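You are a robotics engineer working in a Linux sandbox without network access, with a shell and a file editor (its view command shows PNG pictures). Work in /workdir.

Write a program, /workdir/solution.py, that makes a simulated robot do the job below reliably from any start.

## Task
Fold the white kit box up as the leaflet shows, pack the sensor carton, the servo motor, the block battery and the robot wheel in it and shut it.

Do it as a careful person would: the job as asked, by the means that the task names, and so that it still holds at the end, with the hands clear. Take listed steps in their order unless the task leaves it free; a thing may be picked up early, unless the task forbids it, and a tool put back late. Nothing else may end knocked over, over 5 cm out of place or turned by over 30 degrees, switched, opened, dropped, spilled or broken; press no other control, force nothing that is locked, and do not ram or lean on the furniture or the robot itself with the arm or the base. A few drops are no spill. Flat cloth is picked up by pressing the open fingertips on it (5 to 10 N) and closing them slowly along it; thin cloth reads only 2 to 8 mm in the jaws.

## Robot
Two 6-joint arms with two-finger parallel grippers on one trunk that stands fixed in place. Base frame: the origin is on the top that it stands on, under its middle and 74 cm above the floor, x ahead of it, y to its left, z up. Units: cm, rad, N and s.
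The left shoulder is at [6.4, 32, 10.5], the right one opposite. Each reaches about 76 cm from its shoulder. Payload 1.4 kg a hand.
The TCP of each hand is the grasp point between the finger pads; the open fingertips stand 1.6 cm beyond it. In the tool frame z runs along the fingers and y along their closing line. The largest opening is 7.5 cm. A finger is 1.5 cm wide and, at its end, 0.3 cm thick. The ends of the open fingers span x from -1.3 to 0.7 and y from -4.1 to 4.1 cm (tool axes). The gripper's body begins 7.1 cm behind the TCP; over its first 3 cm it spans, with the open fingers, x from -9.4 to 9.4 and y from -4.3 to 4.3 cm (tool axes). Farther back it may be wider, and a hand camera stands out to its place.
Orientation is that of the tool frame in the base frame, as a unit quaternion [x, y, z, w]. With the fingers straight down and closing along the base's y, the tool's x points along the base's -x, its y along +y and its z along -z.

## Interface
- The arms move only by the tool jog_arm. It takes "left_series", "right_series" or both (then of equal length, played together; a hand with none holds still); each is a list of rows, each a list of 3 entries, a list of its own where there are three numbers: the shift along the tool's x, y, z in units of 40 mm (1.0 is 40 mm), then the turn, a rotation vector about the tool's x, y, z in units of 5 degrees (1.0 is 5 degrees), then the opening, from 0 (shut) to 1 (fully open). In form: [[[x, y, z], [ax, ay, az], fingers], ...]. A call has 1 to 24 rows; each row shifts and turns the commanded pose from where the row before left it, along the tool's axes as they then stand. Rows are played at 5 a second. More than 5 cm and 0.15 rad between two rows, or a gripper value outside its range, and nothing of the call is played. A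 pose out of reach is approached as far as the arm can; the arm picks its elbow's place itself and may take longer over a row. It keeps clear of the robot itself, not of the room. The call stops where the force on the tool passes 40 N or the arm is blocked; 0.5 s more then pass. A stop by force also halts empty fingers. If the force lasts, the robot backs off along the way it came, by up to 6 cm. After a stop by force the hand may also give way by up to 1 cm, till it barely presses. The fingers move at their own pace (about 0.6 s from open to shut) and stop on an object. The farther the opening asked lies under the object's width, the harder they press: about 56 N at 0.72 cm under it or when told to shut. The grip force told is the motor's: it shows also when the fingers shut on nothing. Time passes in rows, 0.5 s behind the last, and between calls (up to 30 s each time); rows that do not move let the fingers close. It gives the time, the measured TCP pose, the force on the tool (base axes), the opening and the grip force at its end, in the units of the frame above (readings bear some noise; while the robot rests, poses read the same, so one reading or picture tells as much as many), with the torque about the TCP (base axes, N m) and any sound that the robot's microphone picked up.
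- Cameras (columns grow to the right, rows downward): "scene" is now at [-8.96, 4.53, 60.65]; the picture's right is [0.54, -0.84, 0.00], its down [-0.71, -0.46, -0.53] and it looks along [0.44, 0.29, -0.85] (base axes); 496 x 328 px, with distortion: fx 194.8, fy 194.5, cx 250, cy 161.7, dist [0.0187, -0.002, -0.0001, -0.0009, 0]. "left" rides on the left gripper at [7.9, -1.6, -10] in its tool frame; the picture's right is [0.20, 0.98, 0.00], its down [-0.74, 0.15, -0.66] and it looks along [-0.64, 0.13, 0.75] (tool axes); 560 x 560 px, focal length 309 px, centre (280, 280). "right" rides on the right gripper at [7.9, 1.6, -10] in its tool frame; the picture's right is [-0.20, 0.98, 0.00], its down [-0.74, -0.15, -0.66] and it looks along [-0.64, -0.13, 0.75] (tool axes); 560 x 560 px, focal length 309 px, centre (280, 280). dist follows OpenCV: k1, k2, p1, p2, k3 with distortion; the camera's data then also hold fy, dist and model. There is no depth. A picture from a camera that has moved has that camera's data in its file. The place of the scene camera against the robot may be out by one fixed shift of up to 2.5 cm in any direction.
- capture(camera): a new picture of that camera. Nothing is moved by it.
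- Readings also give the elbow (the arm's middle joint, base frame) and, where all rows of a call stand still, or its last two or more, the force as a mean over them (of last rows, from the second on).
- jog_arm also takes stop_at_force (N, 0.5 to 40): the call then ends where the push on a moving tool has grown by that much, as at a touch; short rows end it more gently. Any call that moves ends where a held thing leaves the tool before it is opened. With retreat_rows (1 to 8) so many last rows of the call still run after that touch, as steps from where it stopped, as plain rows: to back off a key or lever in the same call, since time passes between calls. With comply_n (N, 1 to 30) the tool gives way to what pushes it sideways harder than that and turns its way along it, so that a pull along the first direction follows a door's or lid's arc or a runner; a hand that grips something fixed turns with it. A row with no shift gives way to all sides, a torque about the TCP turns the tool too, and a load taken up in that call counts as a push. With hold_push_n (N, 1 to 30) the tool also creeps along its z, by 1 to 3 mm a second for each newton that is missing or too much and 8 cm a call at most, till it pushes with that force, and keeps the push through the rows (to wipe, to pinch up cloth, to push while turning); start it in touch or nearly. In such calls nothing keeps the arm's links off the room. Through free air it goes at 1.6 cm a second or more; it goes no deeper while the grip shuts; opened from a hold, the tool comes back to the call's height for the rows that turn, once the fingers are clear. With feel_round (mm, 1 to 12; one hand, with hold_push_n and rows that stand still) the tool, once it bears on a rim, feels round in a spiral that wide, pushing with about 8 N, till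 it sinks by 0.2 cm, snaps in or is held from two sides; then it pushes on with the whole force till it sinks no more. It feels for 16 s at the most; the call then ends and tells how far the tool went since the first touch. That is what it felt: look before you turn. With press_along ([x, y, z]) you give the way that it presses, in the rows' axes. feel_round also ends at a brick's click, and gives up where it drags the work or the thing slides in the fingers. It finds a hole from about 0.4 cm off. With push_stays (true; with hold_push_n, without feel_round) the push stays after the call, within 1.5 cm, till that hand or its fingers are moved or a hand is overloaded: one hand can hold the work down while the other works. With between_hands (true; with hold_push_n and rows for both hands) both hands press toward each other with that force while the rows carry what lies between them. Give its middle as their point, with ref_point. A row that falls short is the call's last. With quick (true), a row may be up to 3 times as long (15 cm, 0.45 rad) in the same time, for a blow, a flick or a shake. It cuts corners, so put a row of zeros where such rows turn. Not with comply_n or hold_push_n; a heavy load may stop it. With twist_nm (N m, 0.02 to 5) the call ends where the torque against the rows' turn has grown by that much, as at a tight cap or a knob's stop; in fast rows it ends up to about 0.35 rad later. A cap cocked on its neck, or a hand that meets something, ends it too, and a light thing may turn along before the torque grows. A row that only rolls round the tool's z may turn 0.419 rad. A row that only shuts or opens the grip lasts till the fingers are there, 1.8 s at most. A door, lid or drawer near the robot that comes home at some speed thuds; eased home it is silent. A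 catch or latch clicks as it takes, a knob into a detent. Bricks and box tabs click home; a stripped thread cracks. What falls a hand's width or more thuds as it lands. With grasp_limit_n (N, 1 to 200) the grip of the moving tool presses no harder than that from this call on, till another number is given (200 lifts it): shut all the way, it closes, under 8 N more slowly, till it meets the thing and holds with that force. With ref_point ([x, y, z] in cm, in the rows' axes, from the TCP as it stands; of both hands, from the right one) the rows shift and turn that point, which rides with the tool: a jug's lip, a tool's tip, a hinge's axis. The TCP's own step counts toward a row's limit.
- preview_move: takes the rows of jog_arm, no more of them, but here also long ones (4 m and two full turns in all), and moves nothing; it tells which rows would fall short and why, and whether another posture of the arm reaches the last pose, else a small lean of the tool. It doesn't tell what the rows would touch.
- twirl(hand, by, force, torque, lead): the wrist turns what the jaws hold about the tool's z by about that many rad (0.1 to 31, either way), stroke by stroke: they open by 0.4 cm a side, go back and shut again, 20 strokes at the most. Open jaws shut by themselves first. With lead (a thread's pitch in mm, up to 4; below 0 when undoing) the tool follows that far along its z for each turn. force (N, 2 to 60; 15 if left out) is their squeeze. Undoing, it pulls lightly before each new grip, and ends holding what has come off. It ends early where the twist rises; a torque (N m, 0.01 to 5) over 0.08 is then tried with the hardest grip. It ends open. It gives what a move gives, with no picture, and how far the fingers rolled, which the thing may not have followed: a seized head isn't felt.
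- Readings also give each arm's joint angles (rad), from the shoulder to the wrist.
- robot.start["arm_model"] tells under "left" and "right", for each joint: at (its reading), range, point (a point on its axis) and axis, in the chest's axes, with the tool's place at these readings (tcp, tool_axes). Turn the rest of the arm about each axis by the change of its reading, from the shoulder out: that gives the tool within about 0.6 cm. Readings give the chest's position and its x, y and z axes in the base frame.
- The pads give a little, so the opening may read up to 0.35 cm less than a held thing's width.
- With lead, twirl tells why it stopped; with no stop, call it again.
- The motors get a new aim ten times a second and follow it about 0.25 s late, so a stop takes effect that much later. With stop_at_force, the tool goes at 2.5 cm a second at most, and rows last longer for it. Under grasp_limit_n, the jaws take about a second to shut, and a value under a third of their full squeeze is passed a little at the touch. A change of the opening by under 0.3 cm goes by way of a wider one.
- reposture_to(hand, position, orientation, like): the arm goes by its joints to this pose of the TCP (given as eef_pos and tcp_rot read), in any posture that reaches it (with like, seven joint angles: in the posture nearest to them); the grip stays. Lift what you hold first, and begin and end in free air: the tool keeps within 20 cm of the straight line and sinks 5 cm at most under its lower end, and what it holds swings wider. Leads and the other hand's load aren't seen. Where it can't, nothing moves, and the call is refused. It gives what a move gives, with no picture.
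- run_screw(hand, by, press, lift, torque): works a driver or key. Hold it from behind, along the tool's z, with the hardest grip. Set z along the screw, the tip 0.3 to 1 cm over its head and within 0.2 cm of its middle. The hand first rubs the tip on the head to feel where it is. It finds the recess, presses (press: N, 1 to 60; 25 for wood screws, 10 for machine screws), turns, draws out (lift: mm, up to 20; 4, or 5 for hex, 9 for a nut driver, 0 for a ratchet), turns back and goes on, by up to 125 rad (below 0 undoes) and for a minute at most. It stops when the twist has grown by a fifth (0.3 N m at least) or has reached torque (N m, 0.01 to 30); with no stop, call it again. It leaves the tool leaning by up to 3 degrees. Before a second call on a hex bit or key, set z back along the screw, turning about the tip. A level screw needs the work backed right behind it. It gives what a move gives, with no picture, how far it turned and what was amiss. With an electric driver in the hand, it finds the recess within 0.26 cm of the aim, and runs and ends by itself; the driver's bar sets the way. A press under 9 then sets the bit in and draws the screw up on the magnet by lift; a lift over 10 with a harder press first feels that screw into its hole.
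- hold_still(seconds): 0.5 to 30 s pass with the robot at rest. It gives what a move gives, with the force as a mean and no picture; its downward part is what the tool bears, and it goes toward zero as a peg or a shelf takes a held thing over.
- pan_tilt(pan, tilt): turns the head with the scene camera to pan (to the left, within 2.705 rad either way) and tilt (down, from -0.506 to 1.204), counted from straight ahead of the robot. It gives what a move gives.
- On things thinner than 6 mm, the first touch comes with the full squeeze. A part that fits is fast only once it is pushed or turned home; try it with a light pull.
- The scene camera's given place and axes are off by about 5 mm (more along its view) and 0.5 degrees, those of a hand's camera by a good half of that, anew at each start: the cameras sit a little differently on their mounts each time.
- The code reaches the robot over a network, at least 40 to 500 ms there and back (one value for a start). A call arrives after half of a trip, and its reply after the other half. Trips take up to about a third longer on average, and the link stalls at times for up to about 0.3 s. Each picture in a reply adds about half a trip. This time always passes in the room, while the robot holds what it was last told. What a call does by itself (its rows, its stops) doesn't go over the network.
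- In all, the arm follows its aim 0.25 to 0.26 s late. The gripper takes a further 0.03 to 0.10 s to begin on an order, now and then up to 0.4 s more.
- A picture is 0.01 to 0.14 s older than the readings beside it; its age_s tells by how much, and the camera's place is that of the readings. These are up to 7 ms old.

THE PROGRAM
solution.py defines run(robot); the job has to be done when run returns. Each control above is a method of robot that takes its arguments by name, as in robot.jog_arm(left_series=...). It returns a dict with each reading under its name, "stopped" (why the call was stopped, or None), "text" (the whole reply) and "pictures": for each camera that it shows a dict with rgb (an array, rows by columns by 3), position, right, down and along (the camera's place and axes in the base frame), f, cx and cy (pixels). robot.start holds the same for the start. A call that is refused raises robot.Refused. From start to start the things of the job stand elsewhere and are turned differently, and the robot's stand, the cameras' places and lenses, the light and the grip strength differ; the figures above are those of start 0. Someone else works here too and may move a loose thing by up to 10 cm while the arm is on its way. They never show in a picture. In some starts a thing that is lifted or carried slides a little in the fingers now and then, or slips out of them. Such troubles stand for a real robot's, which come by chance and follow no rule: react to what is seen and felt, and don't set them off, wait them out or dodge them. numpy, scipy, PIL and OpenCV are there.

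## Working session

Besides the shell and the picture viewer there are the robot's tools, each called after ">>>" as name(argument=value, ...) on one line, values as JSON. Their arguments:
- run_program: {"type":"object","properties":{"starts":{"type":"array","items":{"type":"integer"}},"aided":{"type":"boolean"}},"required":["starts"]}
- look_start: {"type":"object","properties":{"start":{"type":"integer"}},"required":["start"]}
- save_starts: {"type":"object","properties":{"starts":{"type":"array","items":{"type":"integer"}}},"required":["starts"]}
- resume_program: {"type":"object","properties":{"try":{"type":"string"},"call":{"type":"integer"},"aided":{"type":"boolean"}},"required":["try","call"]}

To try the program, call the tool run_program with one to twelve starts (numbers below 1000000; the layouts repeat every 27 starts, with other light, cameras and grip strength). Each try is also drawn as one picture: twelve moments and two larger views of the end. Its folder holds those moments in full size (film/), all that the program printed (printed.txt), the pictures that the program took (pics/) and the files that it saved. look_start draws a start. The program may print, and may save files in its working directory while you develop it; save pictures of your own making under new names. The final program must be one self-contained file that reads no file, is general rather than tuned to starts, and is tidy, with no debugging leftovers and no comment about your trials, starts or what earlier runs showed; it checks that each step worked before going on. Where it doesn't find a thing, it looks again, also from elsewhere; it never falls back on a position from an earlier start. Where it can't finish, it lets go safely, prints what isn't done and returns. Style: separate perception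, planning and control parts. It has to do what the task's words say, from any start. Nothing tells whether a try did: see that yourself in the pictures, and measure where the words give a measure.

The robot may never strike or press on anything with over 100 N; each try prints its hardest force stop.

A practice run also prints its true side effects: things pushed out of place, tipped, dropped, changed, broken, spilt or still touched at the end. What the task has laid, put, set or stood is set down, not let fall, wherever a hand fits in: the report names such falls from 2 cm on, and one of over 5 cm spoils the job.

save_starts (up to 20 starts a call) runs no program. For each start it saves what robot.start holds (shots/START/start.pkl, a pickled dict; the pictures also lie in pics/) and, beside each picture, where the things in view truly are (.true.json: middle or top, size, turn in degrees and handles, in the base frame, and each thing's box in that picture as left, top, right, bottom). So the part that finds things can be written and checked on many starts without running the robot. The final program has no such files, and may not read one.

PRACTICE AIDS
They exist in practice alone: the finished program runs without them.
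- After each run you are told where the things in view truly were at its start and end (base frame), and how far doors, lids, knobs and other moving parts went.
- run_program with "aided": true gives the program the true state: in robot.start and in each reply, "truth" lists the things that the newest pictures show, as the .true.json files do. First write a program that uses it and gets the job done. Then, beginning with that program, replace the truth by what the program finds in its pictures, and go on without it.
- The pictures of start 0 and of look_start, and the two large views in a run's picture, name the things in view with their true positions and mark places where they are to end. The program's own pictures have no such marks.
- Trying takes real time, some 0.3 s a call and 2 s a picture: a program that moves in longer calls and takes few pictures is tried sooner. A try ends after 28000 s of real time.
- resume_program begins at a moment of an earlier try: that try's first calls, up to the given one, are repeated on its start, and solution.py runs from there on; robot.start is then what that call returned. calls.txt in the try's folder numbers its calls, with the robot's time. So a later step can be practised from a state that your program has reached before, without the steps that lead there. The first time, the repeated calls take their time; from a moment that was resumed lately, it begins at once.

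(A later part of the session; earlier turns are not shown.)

```bash
cd /workdir; cat src/a_geometry.py src/b_track.py
```

```text
"""Folds the kit box, packs the four parts into it and shuts it.

Lengths are in cm, angles of hinges in degrees, other angles in rad. The box frame has u toward the
front wall, v to the left of that and z up, with its origin on the table under the middle of the bottom.
"""
import copy
import functools
import itertools

import cv2
import numpy as np
from scipy.ndimage import map_coordinates
from scipy.sparse import coo_matrix
from scipy.sparse.csgraph import dijkstra
from scipy.spatial import ConvexHull
from scipy.spatial.transform import Rotation

# ======================================================================================================
# Models: the arms, the hands and the box
# ======================================================================================================

HANDS = ('left', 'right')
SIDE = {'left': 1, 'right': -1}
OTHER = {'left': 'right', 'right': 'left'}
X, Y, Z = np.eye(3)


def unit(v):
    v = np.asarray(v, float)
    return v / (np.linalg.norm(v, axis=-1, keepdims=True) + 1e-12)


def skew(v):
    return np.array([[0, -v[2], v[1]], [v[2], 0, -v[0]], [-v[1], v[0], 0]])


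def turn(axis, angle):
    """Rotation matrices about a unit axis, for one angle or an array of them."""
    k, a = skew(axis), np.asarray(angle, float)[..., None, None]
    return np.eye(3) + np.sin(a) * k + (1 - np.cos(a)) * (k @ k)


def from_rotvec(w):
    return cv2.Rodrigues(np.array(w, float))[0]


def to_rotvec(R):
    return Rotation.from_matrix(R).as_rotvec()


def frame(fingers, closing):
    """The tool's axes for these directions of the fingers and of their closing line."""
    z = unit(fingers)
    y = unit(np.asarray(closing, float) - z * (z @ closing))
    return np.array([skew(y) @ z, y, z]).T


JOINT_MIN = np.array([-2.583, -1.536, 0.035, -1.536, 0.035, -2.059])
JOINT_MAX = np.array([3.019, 2.059, 3.054, 1.536, 3.107, 2.059])
JOINT_STIFFNESS = np.array([80, 80, 80, 10.5, 10.5, 10.5])
JOINT_LAG = np.radians([0.28, 0.55, 0.5, 0.52, 0.52, 0.4])
UPPER_ARM, FOREARM, WRIST = 26.4, np.array([24.5, 0, 6.0]), 7.4
WRIST_TO_TCP = np.array([4.4, 0, 16.63])
FLANGE = turn(Y, np.pi / 2)
FULL_OPENING = 7.5
JAW_STEP = 0.33  # the least change of the opening that the jaws make directly
TIP_Z = 1.6


def shoulder(hand):
    return np.array([6.0, 30.0 * SIDE[hand], 10.5])


def arm_chain(hand, q):
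    """Points on the six joint axes, these axes, and the TCP's position and axes."""
    s, q = -SIDE[hand], np.moveaxis(np.asarray(q, float), -1, 0)
    base = turn(Z, s * q[0])
    upper = base @ turn(Y, q[1])
    fore = upper @ turn(Y, q[2] - np.pi / 2)
    link = fore @ turn(Y, q[3])
    wrist = link @ turn(Z, -s * (q[4] - np.pi / 2))
    R = wrist @ turn(X, s * q[5]) @ FLANGE
    points = [shoulder(hand) + 0 * base[..., 0], shoulder(hand) + 2 * base[..., 0]]
    points.append(points[-1] + UPPER_ARM * upper[..., 2])
    points.append(points[-1] + fore @ FOREARM)
    points += [points[-1] + WRIST * link[..., 0]] * 2
    axes = [s * base[..., 2], base[..., 1], base[..., 1], base[..., 1], -s * link[..., 2], s * wrist[..., 0]]
    return points, axes, points[-1] + R @ WRIST_TO_TCP, R


def forward(hand, q):
    return arm_chain(hand, q)[2:]


def inverse(hand, p, R):
    """Joint angles for TCP poses, and their margin to the nearest limit (negative: out of reach)."""
    s = -SIDE[hand]
    w = p - R @ WRIST_TO_TCP - shoulder(hand)
    azimuth = np.arctan2(w[..., 1], w[..., 0])
    M = turn(Z, -azimuth) @ R @ FLANGE.T
    yaw = np.arcsin(np.clip(M[..., 1, 0], -1, 1))
    pitch = (np.arctan2(-M[..., 2, 0], M[..., 0, 0]) + np.pi / 2) % (2 * np.pi) - np.pi / 2
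    N = turn(Z, -yaw) @ turn(Y, -pitch) @ M
    out = np.hypot(w[..., 0], w[..., 1]) - 2 - WRIST * np.cos(pitch)
    up = w[..., 2] + WRIST * np.sin(pitch)
    span, fore = np.hypot(out, up), np.linalg.norm(FOREARM)
    bend = np.arccos(np.clip((span ** 2 - UPPER_ARM ** 2 - fore ** 2) / (2 * UPPER_ARM * fore), -1, 1))
    lift = np.arctan2(out, up) - np.arctan2(fore * np.sin(bend), UPPER_ARM + fore * np.cos(bend))
    elbow = bend + np.arctan2(FOREARM[2], FOREARM[0])
    q = np.stack([s * azimuth, lift, elbow, pitch - lift - elbow + np.pi / 2, np.pi / 2 - s * yaw,
                  s * np.arctan2(N[..., 2, 1], N[..., 1, 1])], -1)
    margin = np.minimum(np.minimum(q - JOINT_MIN, JOINT_MAX - q).min(-1), (UPPER_ARM + fore - span) / 8)
    return q, margin


def jacobian(hand, q, at):
    """Motion (rows: shift, turn) of the tool at the place `at` for each joint (columns)."""
    points, axes, _, _ = arm_chain(hand, q)
    return np.array([np.r_[np.cross(a, at - p), a] for p, a in zip(points, axes)]).T


def fingertip(finger, opening):
    """The end of a finger (+1 or -1; 0 for the point between them) in the tool frame."""
    return np.array([0.1, finger * opening / 2, TIP_Z])


# Cross-sections of a finger from its tip back: z, x of the back edge, and its thickness.
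FINGER_SECTIONS = ((1.6, -0.5, 0.22), (-1.45, -3.8, 0.62), (-3.3, -6.3, 1.45), (-4.4, -9.2, 1.9), (-7.1, -9.4, 2.7))
FINGER_FRONT = 0.7


class Panel:
    """A rigid piece of the blank: its outline lying flat, its hinge and the edges that are cut."""

    def __init__(self, parent, pivot, axis, outline, cuts):
        self.parent, self.outline = parent, np.array(outline, float)
        self.pivot, self.axis = np.array([*pivot, CARD / 2]), np.array([*axis, 0.0])
        ends = np.roll(self.outline, -1, 0)
        normals = unit((ends - self.outline) @ [[0, -1], [1, 0]])
        self.normals = normals * np.sign(((self.outline - self.outline.mean(0)) * normals).sum(1))[:, None]
        self.cuts = [(self.outline[i], ends[i], self.normals[i]) for i in cuts]


CARD = 0.3
HALF_WIDTH, HALF_LENGTH, WALL = 8.15, 6.66, 4.69


def blank_panels():
    def both(half):
        return half + [(u, -v) for u, v in half[::-1]]

    panels = {
        'bottom': Panel(None, (0, 0), (0, 0), both([(6.66, 8.15), (-6.66, 8.15)]), ()),
        'front wall': Panel('bottom', (6.66, 0), (0, -1), both([(11.35, 8.27), (7.2, 8.27), (6.66, 8.15)]), (0, 4)),
        'wall top': Panel('front wall', (11.35, 0), (0, -1), both([(12.03, 7.85), (11.35, 7.88)]), ()),
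        'inner wall': Panel('wall top', (12.03, 0), (0, -1), both([(16.4, 7.55), (12.03, 7.85)]), (0, 2)),
        'back wall': Panel('bottom', (-6.66, 0), (0, 1), both([(-6.66, 8.14), (-11.38, 8.14)]), (0, 2)),
        'lid': Panel('back wall', (-11.38, 0), (0, 1), both([(-11.38, 7.72), (-23.63, 7.72)]), ()),
        'flap': Panel('lid', (-23.63, 0), (0, 1), both([(-23.63, 7.17), (-27.48, 6.08)]), (0, 1, 2)),
    }
    panels['inner wall'].cuts.append((np.array([16.4, -2.75]), np.array([16.4, 2.75]), X[:2]))
    for s in (1, -1):
        m = np.array([1, s])
        panels['side', s] = Panel('bottom', m * (0, 8.15), (s, 0),
                                  m * [(6.33, 8.15), (6.33, 12.84), (-6.33, 12.84), (-6.33, 8.15)], (1,))
        panels['front ear', s] = Panel(('side', s), m * (6.33, 10), (0, -1), m * [
            (6.33, 8.47), (12.24, 8.47), (12.24, 11.62), (10.25, 12.64), (6.33, 12.64)], range(4))
        panels['back ear', s] = Panel(('side', s), m * (-6.33, 10), (0, 1), m * [
            (-6.33, 8.48), (-11.78, 8.48), (-11.78, 11.62), (-9.78, 12.65), (-6.33, 12.65)], range(4))
        panels['wing', s] = Panel('lid', m * (-17, 7.72), (s, 0), m * [
            (-12.1, 7.72), (-12.2, 8.45), (-12.75, 9.25), (-13.6, 10.0), (-14.8, 10.8), (-16.35, 11.55),
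            (-21.45, 11.53), (-22.85, 7.72)], range(7))
        panels['inner wall'].cuts.append((m * (16.72, 2.9), m * (16.72, 6.05), X[:2]))
        panels['bottom'].cuts += [(m * (5.76, 2.58), m * (5.76, 6.32), X[:2]), (m * (6.24, 2.58), m * (6.24, 6.32), -X[:2])]
    return panels


PANELS = blank_panels()
HINGES = [name for name in PANELS if name != 'bottom']


@functools.lru_cache(maxsize=4096)
def bent(name, angle):
    panel = PANELS[name]
    R = turn(panel.axis, np.radians(angle))
    return R, panel.pivot - R @ panel.pivot


def placement(name, angles):
    """The rotation and the shift that take a panel from the flat blank to its place in the box frame."""
    if name == 'bottom':
        return np.eye(3), np.zeros(3)
    (R, t), (S, u) = placement(PANELS[name].parent, angles), bent(name, float(angles.get(name, 0)))
    return R @ S, t + R @ u


def fold(angles):
    return {name: placement(name, angles) for name in PANELS}


# ======================================================================================================
# Perception
# ======================================================================================================

class View:
    """A picture with its camera."""

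    def __init__(self, picture):
        self.rgb = np.asarray(picture['rgb'])
        self.position = np.array(picture['position'], float)
        self.axes = Rotation.from_matrix(np.column_stack([picture[k] for k in ('right', 'down', 'along')])).as_matrix()
        self.focal = np.array([picture['f'], picture.get('fy', picture['f'])])
        self.centre = np.array([picture['cx'], picture['cy']])
        self.radial = np.array(picture.get('dist', [0, 0]), float)[:2]
        self.size = np.array(self.rgb.shape[1::-1])
        self.hidden = np.zeros(self.rgb.shape[:2], np.uint8)

    def pixels(self, local):
        """Where points given in the camera's axes show."""
        xy = local[..., :2] / np.maximum(local[..., 2:], 0.5)
        r2 = np.minimum((xy ** 2).sum(-1, keepdims=True), 4)
        return xy * (1 + self.radial[0] * r2 + self.radial[1] * r2 ** 2) * self.focal + self.centre

    def project(self, points):
        return self.pixels((points - self.position) @ self.axes)

    def hide(self, points):
        """Marks the convex hull of these points as hidden by the robot."""
        if ((points - self.position) @ self.axes[:, 2]).min() > 0.5:
            hull = cv2.convexHull(np.clip(self.project(points), -5000, 5000).astype(np.int32))
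            cv2.fillConvexPoly(self.hidden, hull, 1)
            cv2.polylines(self.hidden, [hull], True, 1, int(self.size[0] / 40))

    def hide_balls(self, centres, radii):
        local = (centres - self.position) @ self.axes
        for pixel, (x, y, z), radius in zip(self.pixels(local), local, radii):
            if z > 1 and np.hypot(x, y) < 1.6 * z + radius:
                size = (radius + 0.7) * self.focal[0] * np.sqrt(x * x + y * y + z * z) / z ** 2
                cv2.circle(self.hidden, tuple(int(c) for c in pixel), int(size), 1, -1)

    def sees(self, pixels):
        inside = ((pixels > 3) & (pixels < self.size - 4)).all(-1)
        i = np.clip(pixels, 0, self.size - 1).astype(int)
        return inside & (self.hidden[i[..., 1], i[..., 0]] == 0)


def sample(image, pixels):
    return map_coordinates(image, [pixels[..., 1], pixels[..., 0]], order=1, mode='nearest')


def edge_samples(spacing=0.35):
    """Points along all cut edges of the flat blank: panel index, place, and outward direction."""
    rows = []
    for i, panel in enumerate(PANELS.values()):
        for a, b, normal in panel.cuts:
            n = int(np.linalg.norm(b - a) / spacing)
            rows += [(i, *(a + (b - a) * (k + 0.5) / n), CARD / 2, *normal, 0) for k in range(n)]
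    rows = np.array(rows)
    return rows[:, 0].astype(int), rows[:, 1:4], rows[:, 4:]


EDGE_PANEL, EDGE_POINT, EDGE_OUTWARD = edge_samples()


def covered(points, eye, placed):
    """Which points of the box frame lie behind a panel, seen from the eye."""
    result = np.zeros(len(points), bool)
    for name, (R, t) in placed.items():
        panel, start, end = PANELS[name], (eye - t) @ R, (points - t) @ R
        ray = end - start
        for height in (0, CARD):
            share = (height - start[2]) / np.where(abs(ray[:, 2]) < 1e-9, 1e-9, ray[:, 2])
            hit = start[:2] + share[:, None] * ray[:, :2]
            within = (hit @ panel.normals.T - (panel.outline * panel.normals).sum(1) < 0.05).all(1)
            result |= within & (share > 0) & ((1 - share) * np.linalg.norm(ray, axis=1) > 0.15) & \
                ((abs(end[:, 2] - CARD / 2) > CARD / 2 + 0.01) | (height == CARD * (start[2] > 0)))
    return result


class Edges:
    """The cut edges of the box as a camera at this pose in the box frame should show them."""

    def __init__(self, view, eye, axes, angles):
        placed = fold(angles)
        R = np.array([placed[name][0] for name in PANELS])[EDGE_PANEL]
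        t = np.array([placed[name][1] for name in PANELS])[EDGE_PANEL]
        middle = np.einsum('nij,nj->ni', R, EDGE_POINT) + t
        outward = np.einsum('nij,nj->ni', R, EDGE_OUTWARD)
        toward = unit(eye - middle)
        facing = (toward * R[:, :, 2]).sum(1)
        points = middle + R[:, :, 2] * np.sign(facing)[:, None] * CARD / 2
        local = (points - eye) @ axes
        pixels = view.pixels(local)
        along = unit(view.pixels(local + 0.05 * np.cross(R[:, :, 2], outward) @ axes) - pixels)
        normals = along @ [[0, 1], [-1, 0]]
        normals *= np.sign(((view.pixels(local + 0.05 * outward @ axes) - pixels) * normals).sum(1))[:, None]
        cut_shows = (toward * outward).sum(1) > 0.15
        keep = view.sees(pixels) & (local[:, 2] > 4) & ((abs(facing) > 0.12) | cut_shows) & ~covered(points, eye, placed)
        self.placed, self.view, self.axes = placed, view, axes
        self.panel, self.points, self.local = EDGE_PANEL[keep], points[keep], local[keep]
        self.pixels, self.normals = pixels[keep], normals[keep]
        self.darkens = (cut_shows | ((R[:, 2, 2] > 0.95) & (middle[:, 2] < 1)))[keep]

    def shift(self, motion):
        """How the edges move in the picture as their points move like this in the box frame."""
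        return (self.view.pixels(self.local + 1e-3 * motion @ self.axes) - self.pixels) / 1e-3

    def shifts(self, eye, hinges):
        """Picture motion for a shift and a turn of the camera and for each of these hinges."""
        motions = [-np.broadcast_to(a, self.points.shape) for a in (X, Y, Z)]
        motions += [np.cross(self.points - eye, a) for a in (X, Y, Z)]
        for name in hinges:
            R, t = self.placed[name]
            moved = np.isin(self.panel, CARRIED[name])[:, None]
            motions.append(moved * np.cross(R @ PANELS[name].axis, self.points - R @ PANELS[name].pivot - t) * np.pi / 180)
        return np.stack([self.shift(m) for m in motions], -1)


def carried_by(name):
    return [list(PANELS).index(name)] + [i for k, p in PANELS.items() if p.parent == name for i in carried_by(k)]


CARRIED = {name: carried_by(name) for name in HINGES}


class EdgeFit:
    """Fits the camera's pose in the box frame and some hinge angles to the card's edges in a picture."""

    def __init__(self, view, eye, axes, angles, hinges, covariance):
        self.view, self.eye, self.axes, self.angles, self.hinges = view, eye, axes, angles, hinges
        self.prior, self.prior_weight = covariance, np.linalg.inv(covariance)
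        self.image = np.log(view.rgb[..., 2].astype(np.float32) + 25)
        self.sharp = cv2.GaussianBlur(self.image, (0, 0), 0.8)
        self.rng = np.random.default_rng(0)

    def state(self, x):
        angles = {**self.angles, **{name: self.angles.get(name, 0) + a for name, a in zip(self.hinges, x[6:])}}
        return self.eye + x[:3], from_rotvec(x[3:6]) @ self.axes, angles

    def edges(self, x):
        eye, axes, angles = self.state(x)
        edges = Edges(self.view, eye, axes, angles)
        return edges, edges.shifts(eye, self.hinges)

    def search(self, x, covariance, blur, count, keep):
        """The best few of many random guesses, judged on a blurred picture."""
        edges, shifts = self.edges(x)
        pick = self.rng.permutation(len(edges.pixels))[:160]
        soft = cv2.GaussianBlur(self.image, (0, 0), blur)
        slope = np.dstack([cv2.Sobel(soft, cv2.CV_32F, 1, 0), cv2.Sobel(soft, cv2.CV_32F, 0, 1)]) * blur / 8
        slope[self.view.hidden > 0] = 0
        slope[[0, -1]], slope[:, [0, -1]] = 0, 0
        steps = self.rng.standard_normal((count, len(x))) @ np.linalg.cholesky(covariance).T
        steps[0] = 0
        moved = edges.pixels[pick] + (steps @ shifts[pick].reshape(-1, len(x)).T).reshape(count, -1, 2)
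        i = np.clip(moved + 0.5, 0, self.view.size - 1).astype(int)
        fall = -(slope[i[..., 1], i[..., 0]] * edges.normals[pick]).sum(-1)
        score = np.tanh(np.where(edges.darkens[pick], fall, abs(fall) / 2) / 0.05).sum(1)
        score -= 0.3 * (((x + steps) @ self.prior_weight) * (x + steps)).sum(1)
        chosen = []
        for k in np.argsort(-score)[:200]:
            if len(chosen) < keep and all(np.linalg.norm(moved[k] - moved[j], axis=1).mean() > 2 * blur for j in chosen):
                chosen.append(k)
        return x + steps[chosen]

    def refine(self, x, reaches):
        """Draws each edge to the nearest step in the picture, in ever shorter reaches."""
        for reach in reaches:
            edges, shifts = self.edges(x)
            offsets = np.arange(-reach - 1, reach + 1.01, 0.5)
            values = sample(self.sharp, edges.pixels[:, None] + edges.normals[:, None] * offsets[:, None])
            fall = values[:, :-2] - values[:, 2:]
            fall = np.where(edges.darkens[:, None], fall, abs(fall))
            best = (np.minimum(fall, 0.12 + fall / 8) * np.exp(-0.5 * (offsets[1:-1] / reach) ** 2))[:, 1:-1].argmax(1) + 1
            before, peak, after = (fall[np.arange(len(best)), best + k] for k in (-1, 0, 1))
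            found = offsets[best + 1] + 0.25 * np.clip((after - before) / (2 * peak - before - after + 1e-6), -2, 2)
            strength = np.clip((peak - 0.015) / 0.03, 0, 1)
            J = np.einsum('ni,nik->nk', edges.normals, shifts)
            step = np.zeros(len(x))
            for _ in range(5):
                weight = strength / (1 + ((found - J @ step) / (0.3 * reach)) ** 2) / max(1.5, reach / 3) ** 2
                information = J.T @ (J * weight[:, None]) + self.prior_weight
                step = np.linalg.solve(information, J.T @ (weight * found) - self.prior_weight @ x)
            x = x + step
        matched = (abs(found - J @ step) < 1.0) & (strength > 0.5)
        return dict(x=x, covariance=np.linalg.inv(information), edges=edges, matched=matched,
                    score=matched.sum() - 0.5 * (~matched & edges.darkens).sum() - x @ self.prior_weight @ x)

    def solve(self):
        x = np.zeros(len(self.prior))
        edges, shifts = self.edges(x)
        if len(edges.pixels) < 20:
            return None
        spread = np.sqrt(np.einsum('nik,kl,nil->n', shifts, self.prior, shifts).mean())
        starts, covariance = [x], self.prior * 1.5
        for blur, count in ((6, 8000), (3, 3000)):
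            if spread > blur:
                starts = [y for start in starts for y in self.search(start, covariance, blur, count, 5 if len(starts) == 1 else 1)]
                J = shifts.reshape(-1, len(x))
                covariance = np.linalg.inv(self.prior_weight + 3 * J.T @ J / len(J) / (2 * blur) ** 2)
        fits = [self.refine(start, (8, 6, 4, 3, 2)) for start in starts if len(self.edges(start)[0].pixels) >= 20]
        return max(fits, key=lambda fit: fit['score'], default=None)


class Estimate:
    """A Kalman filter over the errors of both arms and the pose of the box on the table.

    Each arm has 18 errors: its joints' zeros, the seat of its hand and the seat of its base.
    """

    ARM_SPREAD = np.r_[[0.012] * 3, [0.04] * 3, [0.25] * 3, [0.02] * 3, [0.3] * 3, [0.01] * 3]
    PICTURE_SPREAD = np.r_[[0.07] * 3, [0.003] * 3]
    SLOT = {'left': slice(0, 18), 'right': slice(18, 36), 'box': slice(36, 39)}

    def __init__(self):
        self.x = np.zeros(39)
        self.covariance = np.diag(np.r_[self.ARM_SPREAD, self.ARM_SPREAD, 1, 1, 1] ** 2)
        self.camera_seat = {hand: np.zeros(3) for hand in HANDS}
        self.angles = {name: 0.0 for name in HINGES}
        self.angle_spread = {name: 0.0 for name in HINGES}

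    @property
    def origin(self):
        return np.array([*self.x[36:38], 0])

    @property
    def heading(self):
        return turn(Z, self.x[38])

    def place_box(self, pose, shift, twist):
        self.x[36:] = pose
        self.covariance[36:], self.covariance[:, 36:] = 0, 0
        self.box_may_have_moved(shift, twist)

    def box_may_have_moved(self, shift, twist):
        self.covariance[36:, 36:] += np.diag([shift, shift, twist]) ** 2

    def expect(self, name, angle, spread):
        self.angles[name], self.angle_spread[name] = angle, spread

    @staticmethod
    def sensitivity(hand, q, at):
        points, _, _, R = arm_chain(hand, q)
        seat = np.block([[R, -skew(at - points[-1]) @ R], [0 * R, R]])
        base = np.block([[np.eye(3), -skew(at - shoulder(hand) * [1, 1, 0])], [0 * R, np.eye(3)]])
        return np.hstack([jacobian(hand, q, at), seat, base])

    def true_pose(self, hand, q):
        """Where the TCP truly is when the joints read q."""
        x = self.x[self.SLOT[hand]]
        points, _, _, R = arm_chain(hand, q + x[:6])
        wrist, R, lean = points[-1] + R @ x[6:9], R @ from_rotvec(x[9:12]), from_rotvec(x[15:])
        foot = shoulder(hand) * [1, 1, 0]
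        return foot + x[12:15] + lean @ (wrist + R @ (WRIST_TO_TCP - self.camera_seat[hand]) - foot), lean @ R

    def joints_for(self, hand, p, R):
        """The joint readings at which the TCP truly has this pose."""
        x = self.x[self.SLOT[hand]]
        foot, lean = shoulder(hand) * [1, 1, 0], from_rotvec(x[15:])
        wrist = foot + (p - R @ (WRIST_TO_TCP - self.camera_seat[hand]) - foot - x[12:15]) @ lean
        R = lean.T @ R @ from_rotvec(x[9:12]).T
        return inverse(hand, wrist + R @ (WRIST_TO_TCP - x[6:9]), R)[0] - x[:6]

    def correct(self, view, hand, q):
        """Moves the camera of a hand's picture to where it truly is."""
        (p, R), (true_p, true_R) = forward(hand, q), self.true_pose(hand, q)
        view.position = true_p + true_R @ ((view.position - p) @ R + self.camera_seat[hand])
        view.axes = true_R @ R.T @ view.axes

    def observation(self, hand, q, position):
        """How the state moves a hand camera against the box, in the box's axes."""
        H = np.zeros((6, 39))
        H[:, self.SLOT[hand]] = self.sensitivity(hand, q, position)
        H[:2, 36:38], H[:3, 38], H[5, 38] = -np.eye(2), np.cross(position - self.origin, Z), -1
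        return np.kron(np.eye(2), self.heading.T) @ H

    def fit_box(self, view, hand, q):
        """Fits the box in a corrected picture and, if it matches, takes in what that tells."""
        H = self.observation(hand, q, view.position)
        hinges = [name for name in HINGES if self.angle_spread[name] > 0]
        prior = np.diag(np.r_[self.PICTURE_SPREAD, [self.angle_spread[name] for name in hinges]] ** 2)
        prior[:6, :6] += H @ self.covariance @ H.T
        fitter = EdgeFit(view, (view.position - self.origin) @ self.heading, self.heading.T @ view.axes,
                         self.angles, hinges, prior)
        fit = self.last_fit = fitter.solve()
        if fit is None or fit['matched'].sum() < 40 or fit['matched'][fit['edges'].darkens].mean() < 0.6:
            return False
        gain = self.covariance @ H.T @ np.linalg.inv(prior[:6, :6])
        self.x = self.x + gain @ fit['x'][:6]
        self.covariance = self.covariance - gain @ (prior - fit['covariance'])[:6, :6] @ gain.T
        self.angles = fitter.state(fit['x'])[2]
        for name, variance in zip(hinges, np.diag(fit['covariance'])[6:]):
            self.angle_spread[name] = max(np.sqrt(variance), 0.7)
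        return True


def hide_own_hand(view, p, R, opening):
    for finger in (1, -1):
        for a, b in zip(FINGER_SECTIONS, FINGER_SECTIONS[1:]):
            corners = [(x, finger * (opening / 2 + y), z) for z, back, thick in (a, b) for x in (FINGER_FRONT, back) for y in (0, thick)]
            view.hide(p + np.array(corners) @ R.T)
    view.hide(p + np.array(list(itertools.product((-9.4, 0.9), (-5.2, 5.2), (-6.3, -12)))) @ R.T)


# The ends of the open fingers as their outlines show them to the hand's camera, in the tool frame.
OUTLINED_TIPS = np.array([[0.56, -3.96, 1.55], [0.56, 3.96, 1.55]])


def fingertip_pixel(grey, near):
    """The end of the dark finger that points up the picture near this pixel, or None."""
    left, top = (near - [26, 26]).astype(int)
    window = cv2.resize(grey[top:top + 60, left:left + 52], None, fx=4, fy=4, interpolation=cv2.INTER_LINEAR)
    dark, bright = np.percentile(window, 6), np.median(window[:100])
    labels = cv2.connectedComponents((window < (dark + bright) / 2).astype(np.uint8))[1]
    rows, columns = np.nonzero(labels == np.bincount(labels[-1], minlength=2)[1:].argmax() + 1)
    if bright - dark < 35 or len(rows) < 1500 or not 20 < rows.min() < 190:
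        return None
    end = np.sort(rows)[20]
    return np.array([left + (columns[(rows > end + 6) & (rows < end + 24)].mean() + 0.5) / 4, top + (end + 0.5) / 4]) - 0.5


def camera_seat_error(grey, view, p, R):
    """How far the hand's camera sits from its stated place, in the tool's axes, judged by the open fingers."""
    tips = p + OUTLINED_TIPS @ R.T
    stated = view.project(tips)
    seen = [fingertip_pixel(grey, pixel) for pixel in stated]
    if any(pixel is None for pixel in seen):
        return None
    motions = [np.broadcast_to(-a, tips.shape) for a in R.T] + [np.cross(tips - view.position, view.axes[:, 2])]
    J = np.column_stack([(view.project(tips + 1e-3 * m) - stated).ravel() / 1e-3 for m in motions])
    weights = np.diag(1 / np.array([0.3, 0.3, 0.3, 0.006]) ** 2)
    return np.linalg.solve(J.T @ J / 0.25 + weights, J.T @ (np.array(seen) - stated).ravel() / 0.25)[:3]
```

```bash
cd /workdir; cat src/c_plan.py src/c_shapes.py
```

```text
# ======================================================================================================
# Planning
# ======================================================================================================

class Stop:
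    """One stop of a hand's path: a point of the tool, its place, the tool's axes and the opening.

    With a force, the arm is aimed so far beyond the place that the point presses with that force.
    """

    def __init__(self, place, axes, opening, point=None, force=(0, 0, 0)):
        self.place, self.axes, self.opening = np.array(place, float), axes, opening
        self.point = fingertip(0, 0) if point is None else point
        self.force = np.array(force, float)

    @property
    def tcp(self):
        return self.place - self.axes @ self.point

    def but(self, **changes):
        return Stop(**{**vars(self), **changes})

    def shifted(self, by):
        return self.but(place=self.place + by)

    def backed(self, by):
        return self.but(place=self.place - by * self.axes[:, 2], force=np.zeros(3))

    def seen_from(self, origin, heading):
        return self.but(place=origin + heading @ self.place, axes=heading @ self.axes, force=heading @ self.force)


def between(a, b, step=1.0, twist=0.1):
    """Stops along the straight way from a to b, without a."""
    start, w = a.tcp + a.axes @ b.point, to_rotvec(b.axes @ a.axes.T)
    n = int(np.ceil(max(np.linalg.norm(b.place - start) / step, np.linalg.norm(w) / twist,
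                        abs(b.opening - a.opening) / 2.5, np.linalg.norm(b.force - a.force) / 5, 1)))
    return [Stop(start + t * (b.place - start), from_rotvec(t * w) @ a.axes, a.opening + t * (b.opening - a.opening),
                 b.point, a.force + t * (b.force - a.force)) for t in np.arange(1, n + 1) / n]


def through(stops, step=1.0, twist=0.1):
    return [stop for a, b in zip(stops, stops[1:]) for stop in between(a, b, step, twist)]


# Balls that fill a finger (from its inner face), the hand and its camera: x, y, z, radius.
FINGER_BALLS = np.array([(0.1, 0.1, 1.1, 0.5), (0, 0.2, -0.7, 0.6), (-1.8, 0.2, -0.8, 0.6),
                         (-0.2, 0.5, -2.8, 0.9), (-2.4, 0.5, -2.8, 0.9), (-4.6, 0.5, -3.1, 0.9)] +
                        [(x, 1.3, -5.7, 1.5) for x in (-8.1, -5.6, -3.1, -0.6)])
HAND_BALLS = np.array([(x, y, -8.4, 2.0) for x in (-7.5, -4.4, -1.2) for y in (-2.8, 2.8)] +
                      [(-4.4, 0, -11.6, 3.8), (-4.4, 0, -16.6, 3.8), (0.5, 0, -12, 2), (4.2, 0.8, -12, 1.8), (8.3, 1.6, -10.7, 2.4)])
TIP_BALLS, BLADE_BALLS = 6, 12
MAST_RADIUS = 4.2


def arm_balls(hand, q, opening):
    """Centres and radii of balls that fill an arm; the fingertips come first."""
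    points, axes, p, R = arm_chain(hand, q)
    fingers = np.repeat(FINGER_BALLS, 2, 0)
    balls = np.vstack([fingers, HAND_BALLS * [1, -SIDE[hand], 1, 1]])
    local = np.broadcast_to(balls[:, :3], (*np.shape(opening), len(balls), 3)).copy()
    local[..., :len(fingers), 1] = (fingers[:, 1] + np.asarray(opening)[..., None] / 2) * np.resize([1, -1], len(fingers))
    links = [points[4] + 7.2 * SIDE[hand] * axes[4], (points[3] + points[4]) / 2]
    links += [points[3] + t * (points[2] - points[3]) for t in np.linspace(0, 1, 6)]
    links += [points[2] + t * (points[1] - points[2]) for t in np.linspace(0.2, 1, 5)]
    centres = np.concatenate([p[..., None, :] + local @ np.swapaxes(R, -1, -2), np.stack(links, -2)], -2)
    return centres, np.r_[balls[:, 3], 3.8, 4.4, 4.4, [3.8] * 10]


class Solid:
    """A convex body, given by its faces."""

    def __init__(self, corners):
        self.faces = np.unique(ConvexHull(corners).equations.round(4), axis=0)

    def distance(self, points):
        return functools.reduce(np.maximum, (points @ face[:3] + face[3] for face in self.faces))


def raised_panels(states):
    """The panels that stand off the table in any of these states of the box, each with its placement."""
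    found = {}
    for angles in states:
        for name, (R, t) in fold(angles).items():
            corners = PANELS[name].outline @ R[:, :2].T + t
            if corners[:, 2].max() > 0.35:
                found[name, corners.round(1).tobytes()] = PANELS[name], R, t, corners.min(0), corners.max(0)
    return list(found.values())


def card_clearance(centres, radii, panels, enough=3.0):
    """The least room between these panels and each set of balls in the box frame."""
    points, sizes = centres.reshape(-1, 3), np.broadcast_to(radii, centres.shape[:-1]).ravel()
    gaps = np.full(len(points), enough)
    low = np.flatnonzero(points[:, 2] - sizes < max([high[2] for *_, high in panels], default=0) + enough)
    points, sizes = points[low], sizes[low]
    for panel, R, t, lowest, highest in panels:
        near = np.flatnonzero(np.maximum(lowest - points, points - highest).max(1) < sizes + enough)
        local = (points[near] - t) @ R
        beside = (local[:, :2] @ panel.normals.T - (panel.outline * panel.normals).sum(1)).max(1, initial=0)
        gaps[low[near]] = np.minimum(gaps[low[near]], np.hypot(beside, local[:, 2] - CARD / 2) - CARD / 2 - sizes[near])
    return gaps.reshape(centres.shape[:-1]).min(-1, initial=enough)


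def body_clearance(hand, centres, radii):
    """Room toward the mast, the arm's own upper arm and its foot."""
    own = len(radii) - 11
    hand_balls, upper_arm = (centres[..., :own, :], radii[:own]), (centres[..., -4:, :], np.array([4, 4.5, 5.5, 7]))
    foot = np.hypot(np.linalg.norm(centres[..., :own, :2] - shoulder(hand)[:2], axis=-1), np.maximum(centres[..., :own, 2] - 8, 0))
    return np.min([(np.linalg.norm(centres[..., :2], axis=-1) - MAST_RADIUS - radii).min(-1),
                   mutual_clearance(hand_balls, upper_arm), (foot - radii[:own] - 6).min(-1)], 0)


def mutual_clearance(a, b):
    squares = (a[0] ** 2).sum(-1)[..., :, None] + (b[0] ** 2).sum(-1)[..., None, :] - 2 * a[0] @ np.swapaxes(b[0], -1, -2)
    return (np.sqrt(np.maximum(squares, 0)) - a[1][:, None] - b[1]).min((-1, -2))


class Room:
    """What the arms have to keep clear of."""

    def __init__(self, estimate):
        self.estimate, self.solids, self.walls, self.table_edges = estimate, {}, [], []

    def table_margin(self, points):
        return np.min([points[..., :2] @ edge[:2] + edge[2] for edge in self.table_edges] + [0 * points[..., 0] + 50], 0)

    def card_room(self, points):
        """Room for card at these points toward the things that stand about, and toward the robot's feet."""
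        things = [points[..., :2] @ wall[:2] + wall[2] for wall in self.walls] + [solid.distance(points) for solid in self.solids.values()]
        feet = [np.linalg.norm(points[..., :2] - foot[:2], axis=-1) - 5 for foot in (0 * X, shoulder('left'), shoulder('right'))]
        return np.min(things + [0 * points[..., 0] + 50], 0), np.min(feet, 0)

    def fixed_clearance(self, centres, radii):
        """Room toward the table, the walls and the things that stand about."""
        gaps = [centres[..., 2] - CARD] + [centres[..., :2] @ wall[:2] + wall[2] for wall in self.walls]
        return (np.min(gaps + [solid.distance(centres) for solid in self.solids.values()], 0) - radii).min(-1)

    def box_clearance(self, centres, radii, panels):
        return card_clearance((centres - self.estimate.origin) @ self.estimate.heading, radii, panels)

    def clearance(self, hand, q, opening, other, panels):
        balls = arm_balls(hand, q, opening)
        return np.min([self.fixed_clearance(*balls), body_clearance(hand, *balls) + 1, self.box_clearance(*balls, panels),
                       mutual_clearance(balls, other) - 0.5], 0)

    def route(self, hand, start, goal, opening, other, margin=2.0):
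        """Joint angles by way of which an arm gets from start to goal through free air, or None."""
        rng, scale = np.random.default_rng(0), np.array([30, 30, 25, 20, 17, 10])
        clearance = functools.partial(self.clearance, hand, opening=opening, other=other, panels=raised_panels([self.estimate.angles]))
        ends = clearance(np.array([start, goal]))

        def free(a, b):
            q = np.linspace(a, b, int(np.linalg.norm((b - a) * scale) / 1.5) + 2)
            needed = np.minimum(margin, np.min([gap - 0.3 + 0.1 * np.linalg.norm((q - end) * scale, axis=1)
                                                for gap, end in zip(ends, (start, goal))], 0))
            return (clearance(q) >= needed).all()

        if free(start, goal):
            return [goal]
        for count, spread in ((120, 0.3), (400, 0.6)):
            q = start + rng.uniform(-0.1, 1.1, (count, 1)) * (goal - start) + rng.normal(0, spread, (count, 6)) - [0, 0.15, 0.15, 0, 0, 0]
            lifted = [inverse(hand, p + way * d, R)[0] for p, R in (forward(hand, start), forward(hand, goal))
                      for way in (Z, -R[:, 2]) for d in (3, 7)]
            q = np.clip(np.vstack([lifted, q]), JOINT_MIN + 0.06, JOINT_MAX - 0.06)
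            q = np.vstack([start, goal, q[clearance(q) > margin]])
            lengths = np.linalg.norm((q[:, None] - q) * scale, axis=-1) + 3
            checked = set()
            for _ in range(250):
                cost, before = dijkstra(lengths ** 1.1, indices=0, return_predecessors=True)
                if np.isinf(cost[1]):
                    break
                path = [1]
                while path[-1]:
                    path.append(before[path[-1]])
                for a, b in zip(path, path[1:]):
                    if (a, b) not in checked and not free(q[a], q[b]):
                        lengths[a, b] = lengths[b, a] = 0
                        break
                    checked.add((a, b))
                else:
                    return [q[i] for i in path[-2::-1]]
        return None


# ------------------------------------------------------------------------------------------------------
# The hands' paths for each fold, in the box frame. A path is a list of legs, each a list of stops: the
# first leg leads from a hover to just short of the card, the last one away from it.
# ------------------------------------------------------------------------------------------------------

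CREASE = 0.1  # N cm that a crease resists with for each degree of bending


def level(degrees):
    return np.array([np.cos(np.radians(degrees)), np.sin(np.radians(degrees)), 0])


def hanging(blades, lean=(0, 0, 0)):
    """Tool axes with the fingers down and their blades toward `blades`; the wrist then leans by `lean` degrees."""
    return from_rotvec(np.radians(skew(Z) @ lean)) @ frame(-Z, skew(Z) @ blades)


def leans(along, across, out):
    """Leans of the wrist along the direction `out` and across it."""
    return [a * out + b * np.cross(Z, out) for a in along for b in across]


def flank(axes, direction, opening, finger):
    """The line along a finger, or along both shut fingers, that leads in this direction.

    Gives its end at the tip, in the tool frame, and its slope toward the tip, in the box frame.
    """
    points = []
    for z, back, thick in FINGER_SECTIONS[:2]:
        half = np.array([(FINGER_FRONT - back) / 2, thick / (1 + abs(finger)), 0])
        rim = half * (direction @ axes)
        middle = np.array([FINGER_FRONT - half[0], finger * (opening + thick) / 2, z])
        points.append(middle + half * rim / np.hypot(np.linalg.norm(rim), 0.1 * half[0]))
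    slope = points[0] - points[1]
    return points[0], axes @ slope / slope[2]


def push_on(name, angles, rim, inward, bite, axes, force=0.0, gap=0.0, opening=0.0, finger=0):
    """A finger on the outside of a panel, `bite` past the place `rim` on its edge (as the blank lies flat)."""
    R, t = placement(name, angles)
    outside = -R[:, 2]
    point, slope = flank(axes, -outside, opening, finger)
    off_face = max(slope @ outside, 0)
    away = unit(outside - slope * off_face / (slope @ slope))
    depth = slope if off_face > 0 else R @ inward + R @ np.cross(inward, Z) * (slope @ R @ np.cross(inward, Z))
    place = R @ [*rim, 0] + t + bite * depth + gap * away
    place[2] = max(place[2], 0.1)
    return Stop(place, axes, opening, point, -force * away)


def tip_on(name, angles, spot, axes, force=0.0, gap=0.0, opening=0.0, finger=0):
    """A fingertip on the outside of a panel, at this spot (as the blank lies flat)."""
    R, t = placement(name, angles)
    return Stop(R @ [*spot, -gap] + t, axes, opening, flank(axes, R[:, 2], opening, finger)[0], force * R[:, 2])


def pinch_on(name, angles, spot, axes, opening=0.0):
    """The fingertips on both faces of a panel, at this spot (as the blank lies flat)."""
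    R, t = placement(name, angles)
    return Stop(R @ [*spot, CARD / 2] + t, axes, opening)


def from_above(stop, height):
    return stop.but(place=stop.place * [1, 1, 0] + max(height, stop.place[2] + 1.5) * Z, force=np.zeros(3))


class Task:
    """One piece of folding: the options for the working hand, each with a cost, and the path of each."""

    hold_on, hold_force, options, backed, least_worth = (), 14, (), (), -0.8

    def __init__(self, angles):
        self.angles = self.still = dict(angles)
        self.states, self.near, self.facing = [self.angles], np.zeros(3), np.zeros(3)

    def legs(self, *option):
        raise NotImplementedError

    def paths(self):
        return [(cost, option, [stop for leg in self.legs(*option) for stop in leg[:-1:3] + leg[-1:]]) for cost, option in self.options]


# Panels with a free edge: a place on the crease, the way out from it, and how far the edge lies.
LEAVES = {'inner wall': ((11.7, 0), X, 4.7), 'flap': ((-23.63, 0), -X, 3.85)}
LEAVES.update({('side', s): ((0, 8.15 * s), s * Y, 4.69) for s in (1, -1)})
LEAVES.update({('wing', s): ((-18.9, 7.72 * s), s * Y, 3.82) for s in (1, -1)})


class EdgeLift(Task):
    """One finger pins the card short of a crease while the other lifts the edge beyond it by friction.

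    The squeeze that lifts is bounded by the friction of the pinning finger, which therefore presses hard.
    """

    options = [(abs(sway) / 30, (finger, sway)) for finger in (1, -1) for sway in (0, -10, 10, -20, 20)]
    PRESS, SPAN = 32, 6.9

    def __init__(self, angles, name):
        super().__init__(angles)
        crease, self.out, self.length = LEAVES[name]
        self.hinges = ('wall top', name) if name == 'inner wall' else (name,)
        self.start, self.end = sum(angles[hinge] for hinge in self.hinges), 32 + 11 * len(self.hinges)
        self.inset = self.SPAN - self.length
        self.anchor = self.near = np.array([*crease, CARD]) - self.inset * self.out
        self.backed = [self.anchor + self.SPAN * self.out]

    def edge(self, angle):
        a = np.radians(angle)
        return np.array([self.inset + self.length * np.cos(a), self.length * np.sin(a)]) + CARD / 2 * np.array([np.sin(a), -1 - np.cos(a)])

    def legs(self, finger, sway):
        def stop(tilt, opening, press=0.0, share=0.0, shut=False):
            axes = turn(self.out, np.radians(sway)) @ frame(self.out * np.sin(tilt) - Z * np.cos(tilt), self.out * finger)
            between_tips = finger * opening * share * Y
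            return Stop(self.anchor + axes @ between_tips, axes, 0.0 if shut else min(opening, FULL_OPENING),
                        fingertip(-finger, opening) + between_tips, -press * Z - 3 * shut * self.out)

        flat = np.arctan2(-CARD, self.edge(self.start)[0])
        bite = self.edge(self.start) @ [-np.sin(flat), np.cos(flat)]
        edges = [self.edge(angle) for angle in np.arange(self.start, self.end + 1, 3)]
        tilts = [np.arctan2(e[1], e[0]) - np.arcsin(bite / np.linalg.norm(e)) for e in edges]
        spans = [e @ [np.cos(tilt), np.sin(tilt)] for e, tilt in zip(edges, tilts)]
        ready, seated, free = stop(flat, FULL_OPENING), flat - 0.012, stop(tilts[-1], FULL_OPENING)
        return [[ready.shifted(6 * Z), ready.shifted(0.6 * Z)],
                through([ready.shifted(0.6 * Z), ready, stop(seated, FULL_OPENING, self.PRESS, 0.15)]),
                [stop(seated, spans[0], self.PRESS, 0.15, True)],
                [stop(tilt, span, self.PRESS, 0, True) for tilt, span in zip(tilts[1:], spans[1:])],
                [stop(tilts[-1], spans[-1] + more, press) for more, press in ((0.3, 25), (0.7, 18), (1.1, 10), (1.1, 4))] +
                [free.shifted(0.3 * Z), free.shifted(4 * Z)]]


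class Overbend(Task):
    """Takes a panel that is off the table far past upright, so that it springs back to about upright."""

    def __init__(self, angles, name, end, hold_on):
        super().__init__(angles)
        self.name, self.end, self.hold_on = name, end, hold_on
        crease, self.out, self.length = LEAVES[name]
        self.near, self.rim = np.array([*crease, 0]), crease + self.length * self.out[:2]
        self.states = [{**angles, name: angle} for angle in np.linspace(angles[name], end, 5)]
        self.options = [(abs(out - 25) / 40 + abs(across) / 80 + (blades % 180 > 0) / 10, (blades, out, across))
                        for blades in range(0, 181, 45) for out in (5, 15, 28) for across in (-30, -15, 0, 15, 30)]

    def legs(self, blades, out, across):
        beside = np.cross(self.out, Z)
        axes = hanging(turn(Z, np.radians(blades)) @ beside, out * self.out + across * beside)

        def at(angle, **how):
            return push_on(self.name, {**self.angles, self.name: angle}, self.rim, -self.out, 1.2, axes, **how)

        start, lever = self.angles[self.name], self.length - 1.2
        arc = [at(a, force=2 + CREASE * a / lever) for a in np.linspace(start, self.end, int((self.end - start) / 9) + 2)]
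        back = [at(a, force=2 * CREASE * (a - 85) / lever) for a in np.linspace(self.end, 85, 6)[1:]]
        ready, clear = at(start, gap=0.9), at(70, gap=0.8)
        return [[from_above(ready, 7), ready], arc, back + [clear, from_above(clear, 7)]]


class EarFold(Task):
    """A fingertip sweeps an ear round. It pushes low and leans off the card, so that the side hardly tilts."""

    def __init__(self, angles, name, end=170):
        super().__init__(angles)
        self.name, self.end, self.mirror = name, end, np.array([1 if name[0] == 'front ear' else -1, name[1], 0])
        self.states = [{**angles, name: angle} for angle in np.linspace(angles[name], end, 6)]
        self.hold_on, self.near = ('bottom', 'back wall' if self.mirror[0] > 0 else 'front wall'), 3 * self.mirror
        self.facing = self.mirror * X
        self.options = [(np.linalg.norm(lean) / 50 + abs(blades) / 200, (blades, lean))
                        for blades in (0, 15, -15) for lean in leans((-10, 5, 20), (-15, 0, 15), X)]

    def legs(self, blades, lean):
        def at(angle, **how):
            angles, toward, leaning = {**self.angles, self.name: angle}, level(blades) * self.mirror, lean * self.mirror
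            outside = -placement(self.name, angles)[0][:, 2]
            overhang = np.degrees(np.arctan(flank(hanging(toward, leaning), -outside, 0, 0)[1] @ outside))
            leaning = leaning + max(0, overhang + np.interp(angle, (50, 90, 140), (6, -6, 2))) * unit(outside * [1, 1, 0])
            return tip_on(self.name, angles, (10.8, 8.85) * self.mirror[:2], hanging(toward, leaning), **how)

        start, rest = self.angles[self.name], max(self.end / 2, self.angles[self.name])
        arc = [at(a, force=CREASE * a / 6) for a in np.linspace(start, self.end, int((self.end - start) / 9) + 2)]
        ready, clear = at(start, gap=1.0), at(rest - 10, gap=0.6)
        return [[from_above(ready, 7), ready], arc, [at(a) for a in np.linspace(self.end - 10, rest, 7)] + [clear, from_above(clear, 7)]]


class FrontRoll(Task):
    """Rolls front wall, wall top and inner wall up over the ears; the second finger comes to back the front wall."""

    hold_on = ('bottom',)
    ROLL = np.array([(0, 0), (30, 15), (60, 32), (82, 46), (90, 55), (90, 88)])
    options = [(abs(v) / 8 + abs(across) / 60 + abs(out - 25) / 30, (blades, v, out, across))
               for blades in (1, -1) for v in (-2, 0, 2) for out in (15, 25) for across in (-30, -15, 0, 15, 30)]

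    def __init__(self, angles):
        super().__init__(angles)
        self.start = sum(angles[name] for name in ('front wall', 'wall top', 'inner wall'))
        self.states, self.near = [self.rolled(total) for total in np.linspace(self.start, 266, 8)], np.array([-4, 0, 0])

    def rolled(self, total):
        wall, rest = (np.interp(total, self.ROLL @ [1, 2], column) for column in self.ROLL.T)
        return {**self.angles, 'front wall': wall, 'wall top': rest, 'inner wall': rest}

    def legs(self, blades, v, out, across):
        def at(total, angles, **how):
            lean = np.interp(total, (205, 266), (out, 1))
            axes = hanging(blades * Y, lean * X + across * Y)
            finger = -int(np.sign(axes[0, 1]))
            inner = push_on('inner wall', angles, (16.4, v), -X, 1.3, axes, finger=finger).place[0]
            backing = (np.interp(total, (185, 215, 245, 266), (9.3, 8.6, 7.5, 7.0)) - inner) / np.cos(np.radians(lean))
            opening = np.interp(total, (95, 140, 185), (0, 6.5, 0)) + np.interp(total, (140, 185), (0, backing))
            return push_on('inner wall', angles, (16.4, v), -X, 1.3, axes, opening=JAW_STEP * round(opening / JAW_STEP), finger=finger, **how)

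        ready = at(self.start, self.angles, gap=0.9)
        totals = np.r_[np.arange(self.start, 190, 7), np.linspace(192, 266, 10)]
        arc = [at(total, self.rolled(total), force=np.interp(total, (0, 180, 230), (1.5, 2.5, 0))) for total in totals]
        shut = Stop([HALF_LENGTH - 0.36, arc[-1].place[1], arc[-1].place[2]], arc[-1].axes, 0.0)
        free = shut.but(opening=3.0)
        return [[from_above(ready, 7), ready], arc, [shut, shut], [free, free, from_above(free, 7)]]


class LidLift(Task):
    """Takes the standing flap or a wing between the fingers and lifts the lid by it, so that it stays off the table."""

    hold_on = ('bottom',)
    SPOTS = {'flap': (-25, 0), ('wing', 1): (-19.5, 9.1), ('wing', -1): (-19.5, -9.1)}
    options = [(abs(lean + 15 * (name != 'flap')) / 50 + 0.2 * (name != 'flap'), (name, blades, lean))
               for name in SPOTS for blades in (1, -1) for lean in (-30, -15, 0, 15, 30)]

    def __init__(self, angles):
        super().__init__(angles)
        self.states = [{**angles, 'back wall': angles['back wall'] + 0.6 * more, 'lid': angles['lid'] + 0.4 * more} for more in range(0, 33, 4)]

    def legs(self, name, blades, lean):
        along = Y if name == 'flap' else X
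        stops = [pinch_on(name, {**angles, name: 90}, self.SPOTS[name], placement('lid', angles)[0] @ hanging(blades * along, lean * along))
                 for angles in self.states]
        ready, free = stops[0].but(opening=3.5), stops[-1].but(opening=2.0)
        return [[ready.backed(6), ready], stops[:1] * 2, stops, [stops[5], stops[4].but(opening=2.0), stops[3].but(opening=3.0), free.backed(4)]]


class LidSwing(Task):
    """A fingertip under the lid's far edge swings back wall and lid up and over."""

    SWING = np.array([(0, 0), (30, 20), (62, 33), (90, 42), (90, 90)])
    options = [(abs(v) / 10 + abs(across) / 60 + abs(out - 25) / 40 + (blades % 180 > 0) / 5, (blades, v, out, across))
               for blades in range(0, 181, 45) for v in (-4, 0, 4) for out in (10, 28) for across in (-35, -18, 0, 18, 35)]

    def __init__(self, angles, end, hold_on):
        super().__init__(angles)
        self.start, self.end, self.hold_on, self.near = angles['back wall'] + angles['lid'], end, hold_on, np.array([4, 0, 0])
        self.states = [self.swung(total) for total in np.linspace(self.start, end, 8)]

    def swung(self, total):
        wall = np.interp(total, self.SWING.sum(1), self.SWING[:, 0])
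        wall += (self.angles['back wall'] - np.interp(self.start, self.SWING.sum(1), self.SWING[:, 0])) * max(0, 1 - (total - self.start) / 50)
        return {**self.angles, 'back wall': wall, 'lid': total - wall}

    def legs(self, blades, v, out, across):
        axes = hanging(turn(Z, np.radians(blades)) @ Y, -out * X + across * Y)

        def at(total, **how):
            return push_on('lid', self.swung(total), (-23.63, v), X, np.interp(total, (65, 110), (1.8, 5)), axes, **how)

        arc = [at(total, force=1) for total in np.linspace(self.start, self.end, int((self.end - self.start) / 5) + 2)]
        rest = max(0.45 * self.end, self.start)
        ready, clear = at(self.start, gap=1.2), at(rest, gap=1.5)
        return [[from_above(ready, 7), ready], arc, [at(total) for total in np.linspace(self.end, rest, 10)[1:]] + [clear, from_above(clear, 0)]]


class Slide(Task):
    """Takes a wall between the fingers and slides the box through these poses, given in its own present frame."""

    def __init__(self, angles, poses):
        super().__init__(angles)
        self.poses, self.still = poses, {}
        walls = [name for name in (('side', 1), ('side', -1), 'front wall') if angles[name] > 60]
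        self.options = [(abs(lean) / 40 + 0.2 * (name != 'front wall'), (name, blades, lean))
                        for name in walls for blades in (1, -1) for lean in (-30, -15, 0, 15, 30)]

    def legs(self, name, blades, lean):
        along, middle = (Y, (HALF_LENGTH - 0.35) * X) if name == 'front wall' else (X, name[1] * (HALF_WIDTH + 0.1) * Y)
        grip = Stop(middle + 2.4 * Z - blades * along, hanging(blades * along, lean * along), 0.0)
        way = [grip.seen_from(np.array([u, v, 0.2]), turn(Z, yaw)) for u, v, yaw in self.poses]
        ready, down = grip.but(opening=4.0), way[-1].shifted(-0.2 * Z)
        free = down.but(opening=3.5)
        return [[from_above(ready, 7), ready], [grip, grip], through([grip] + way, 1.5, 0.08) + [down], [free, free, from_above(free, 7)]]
```

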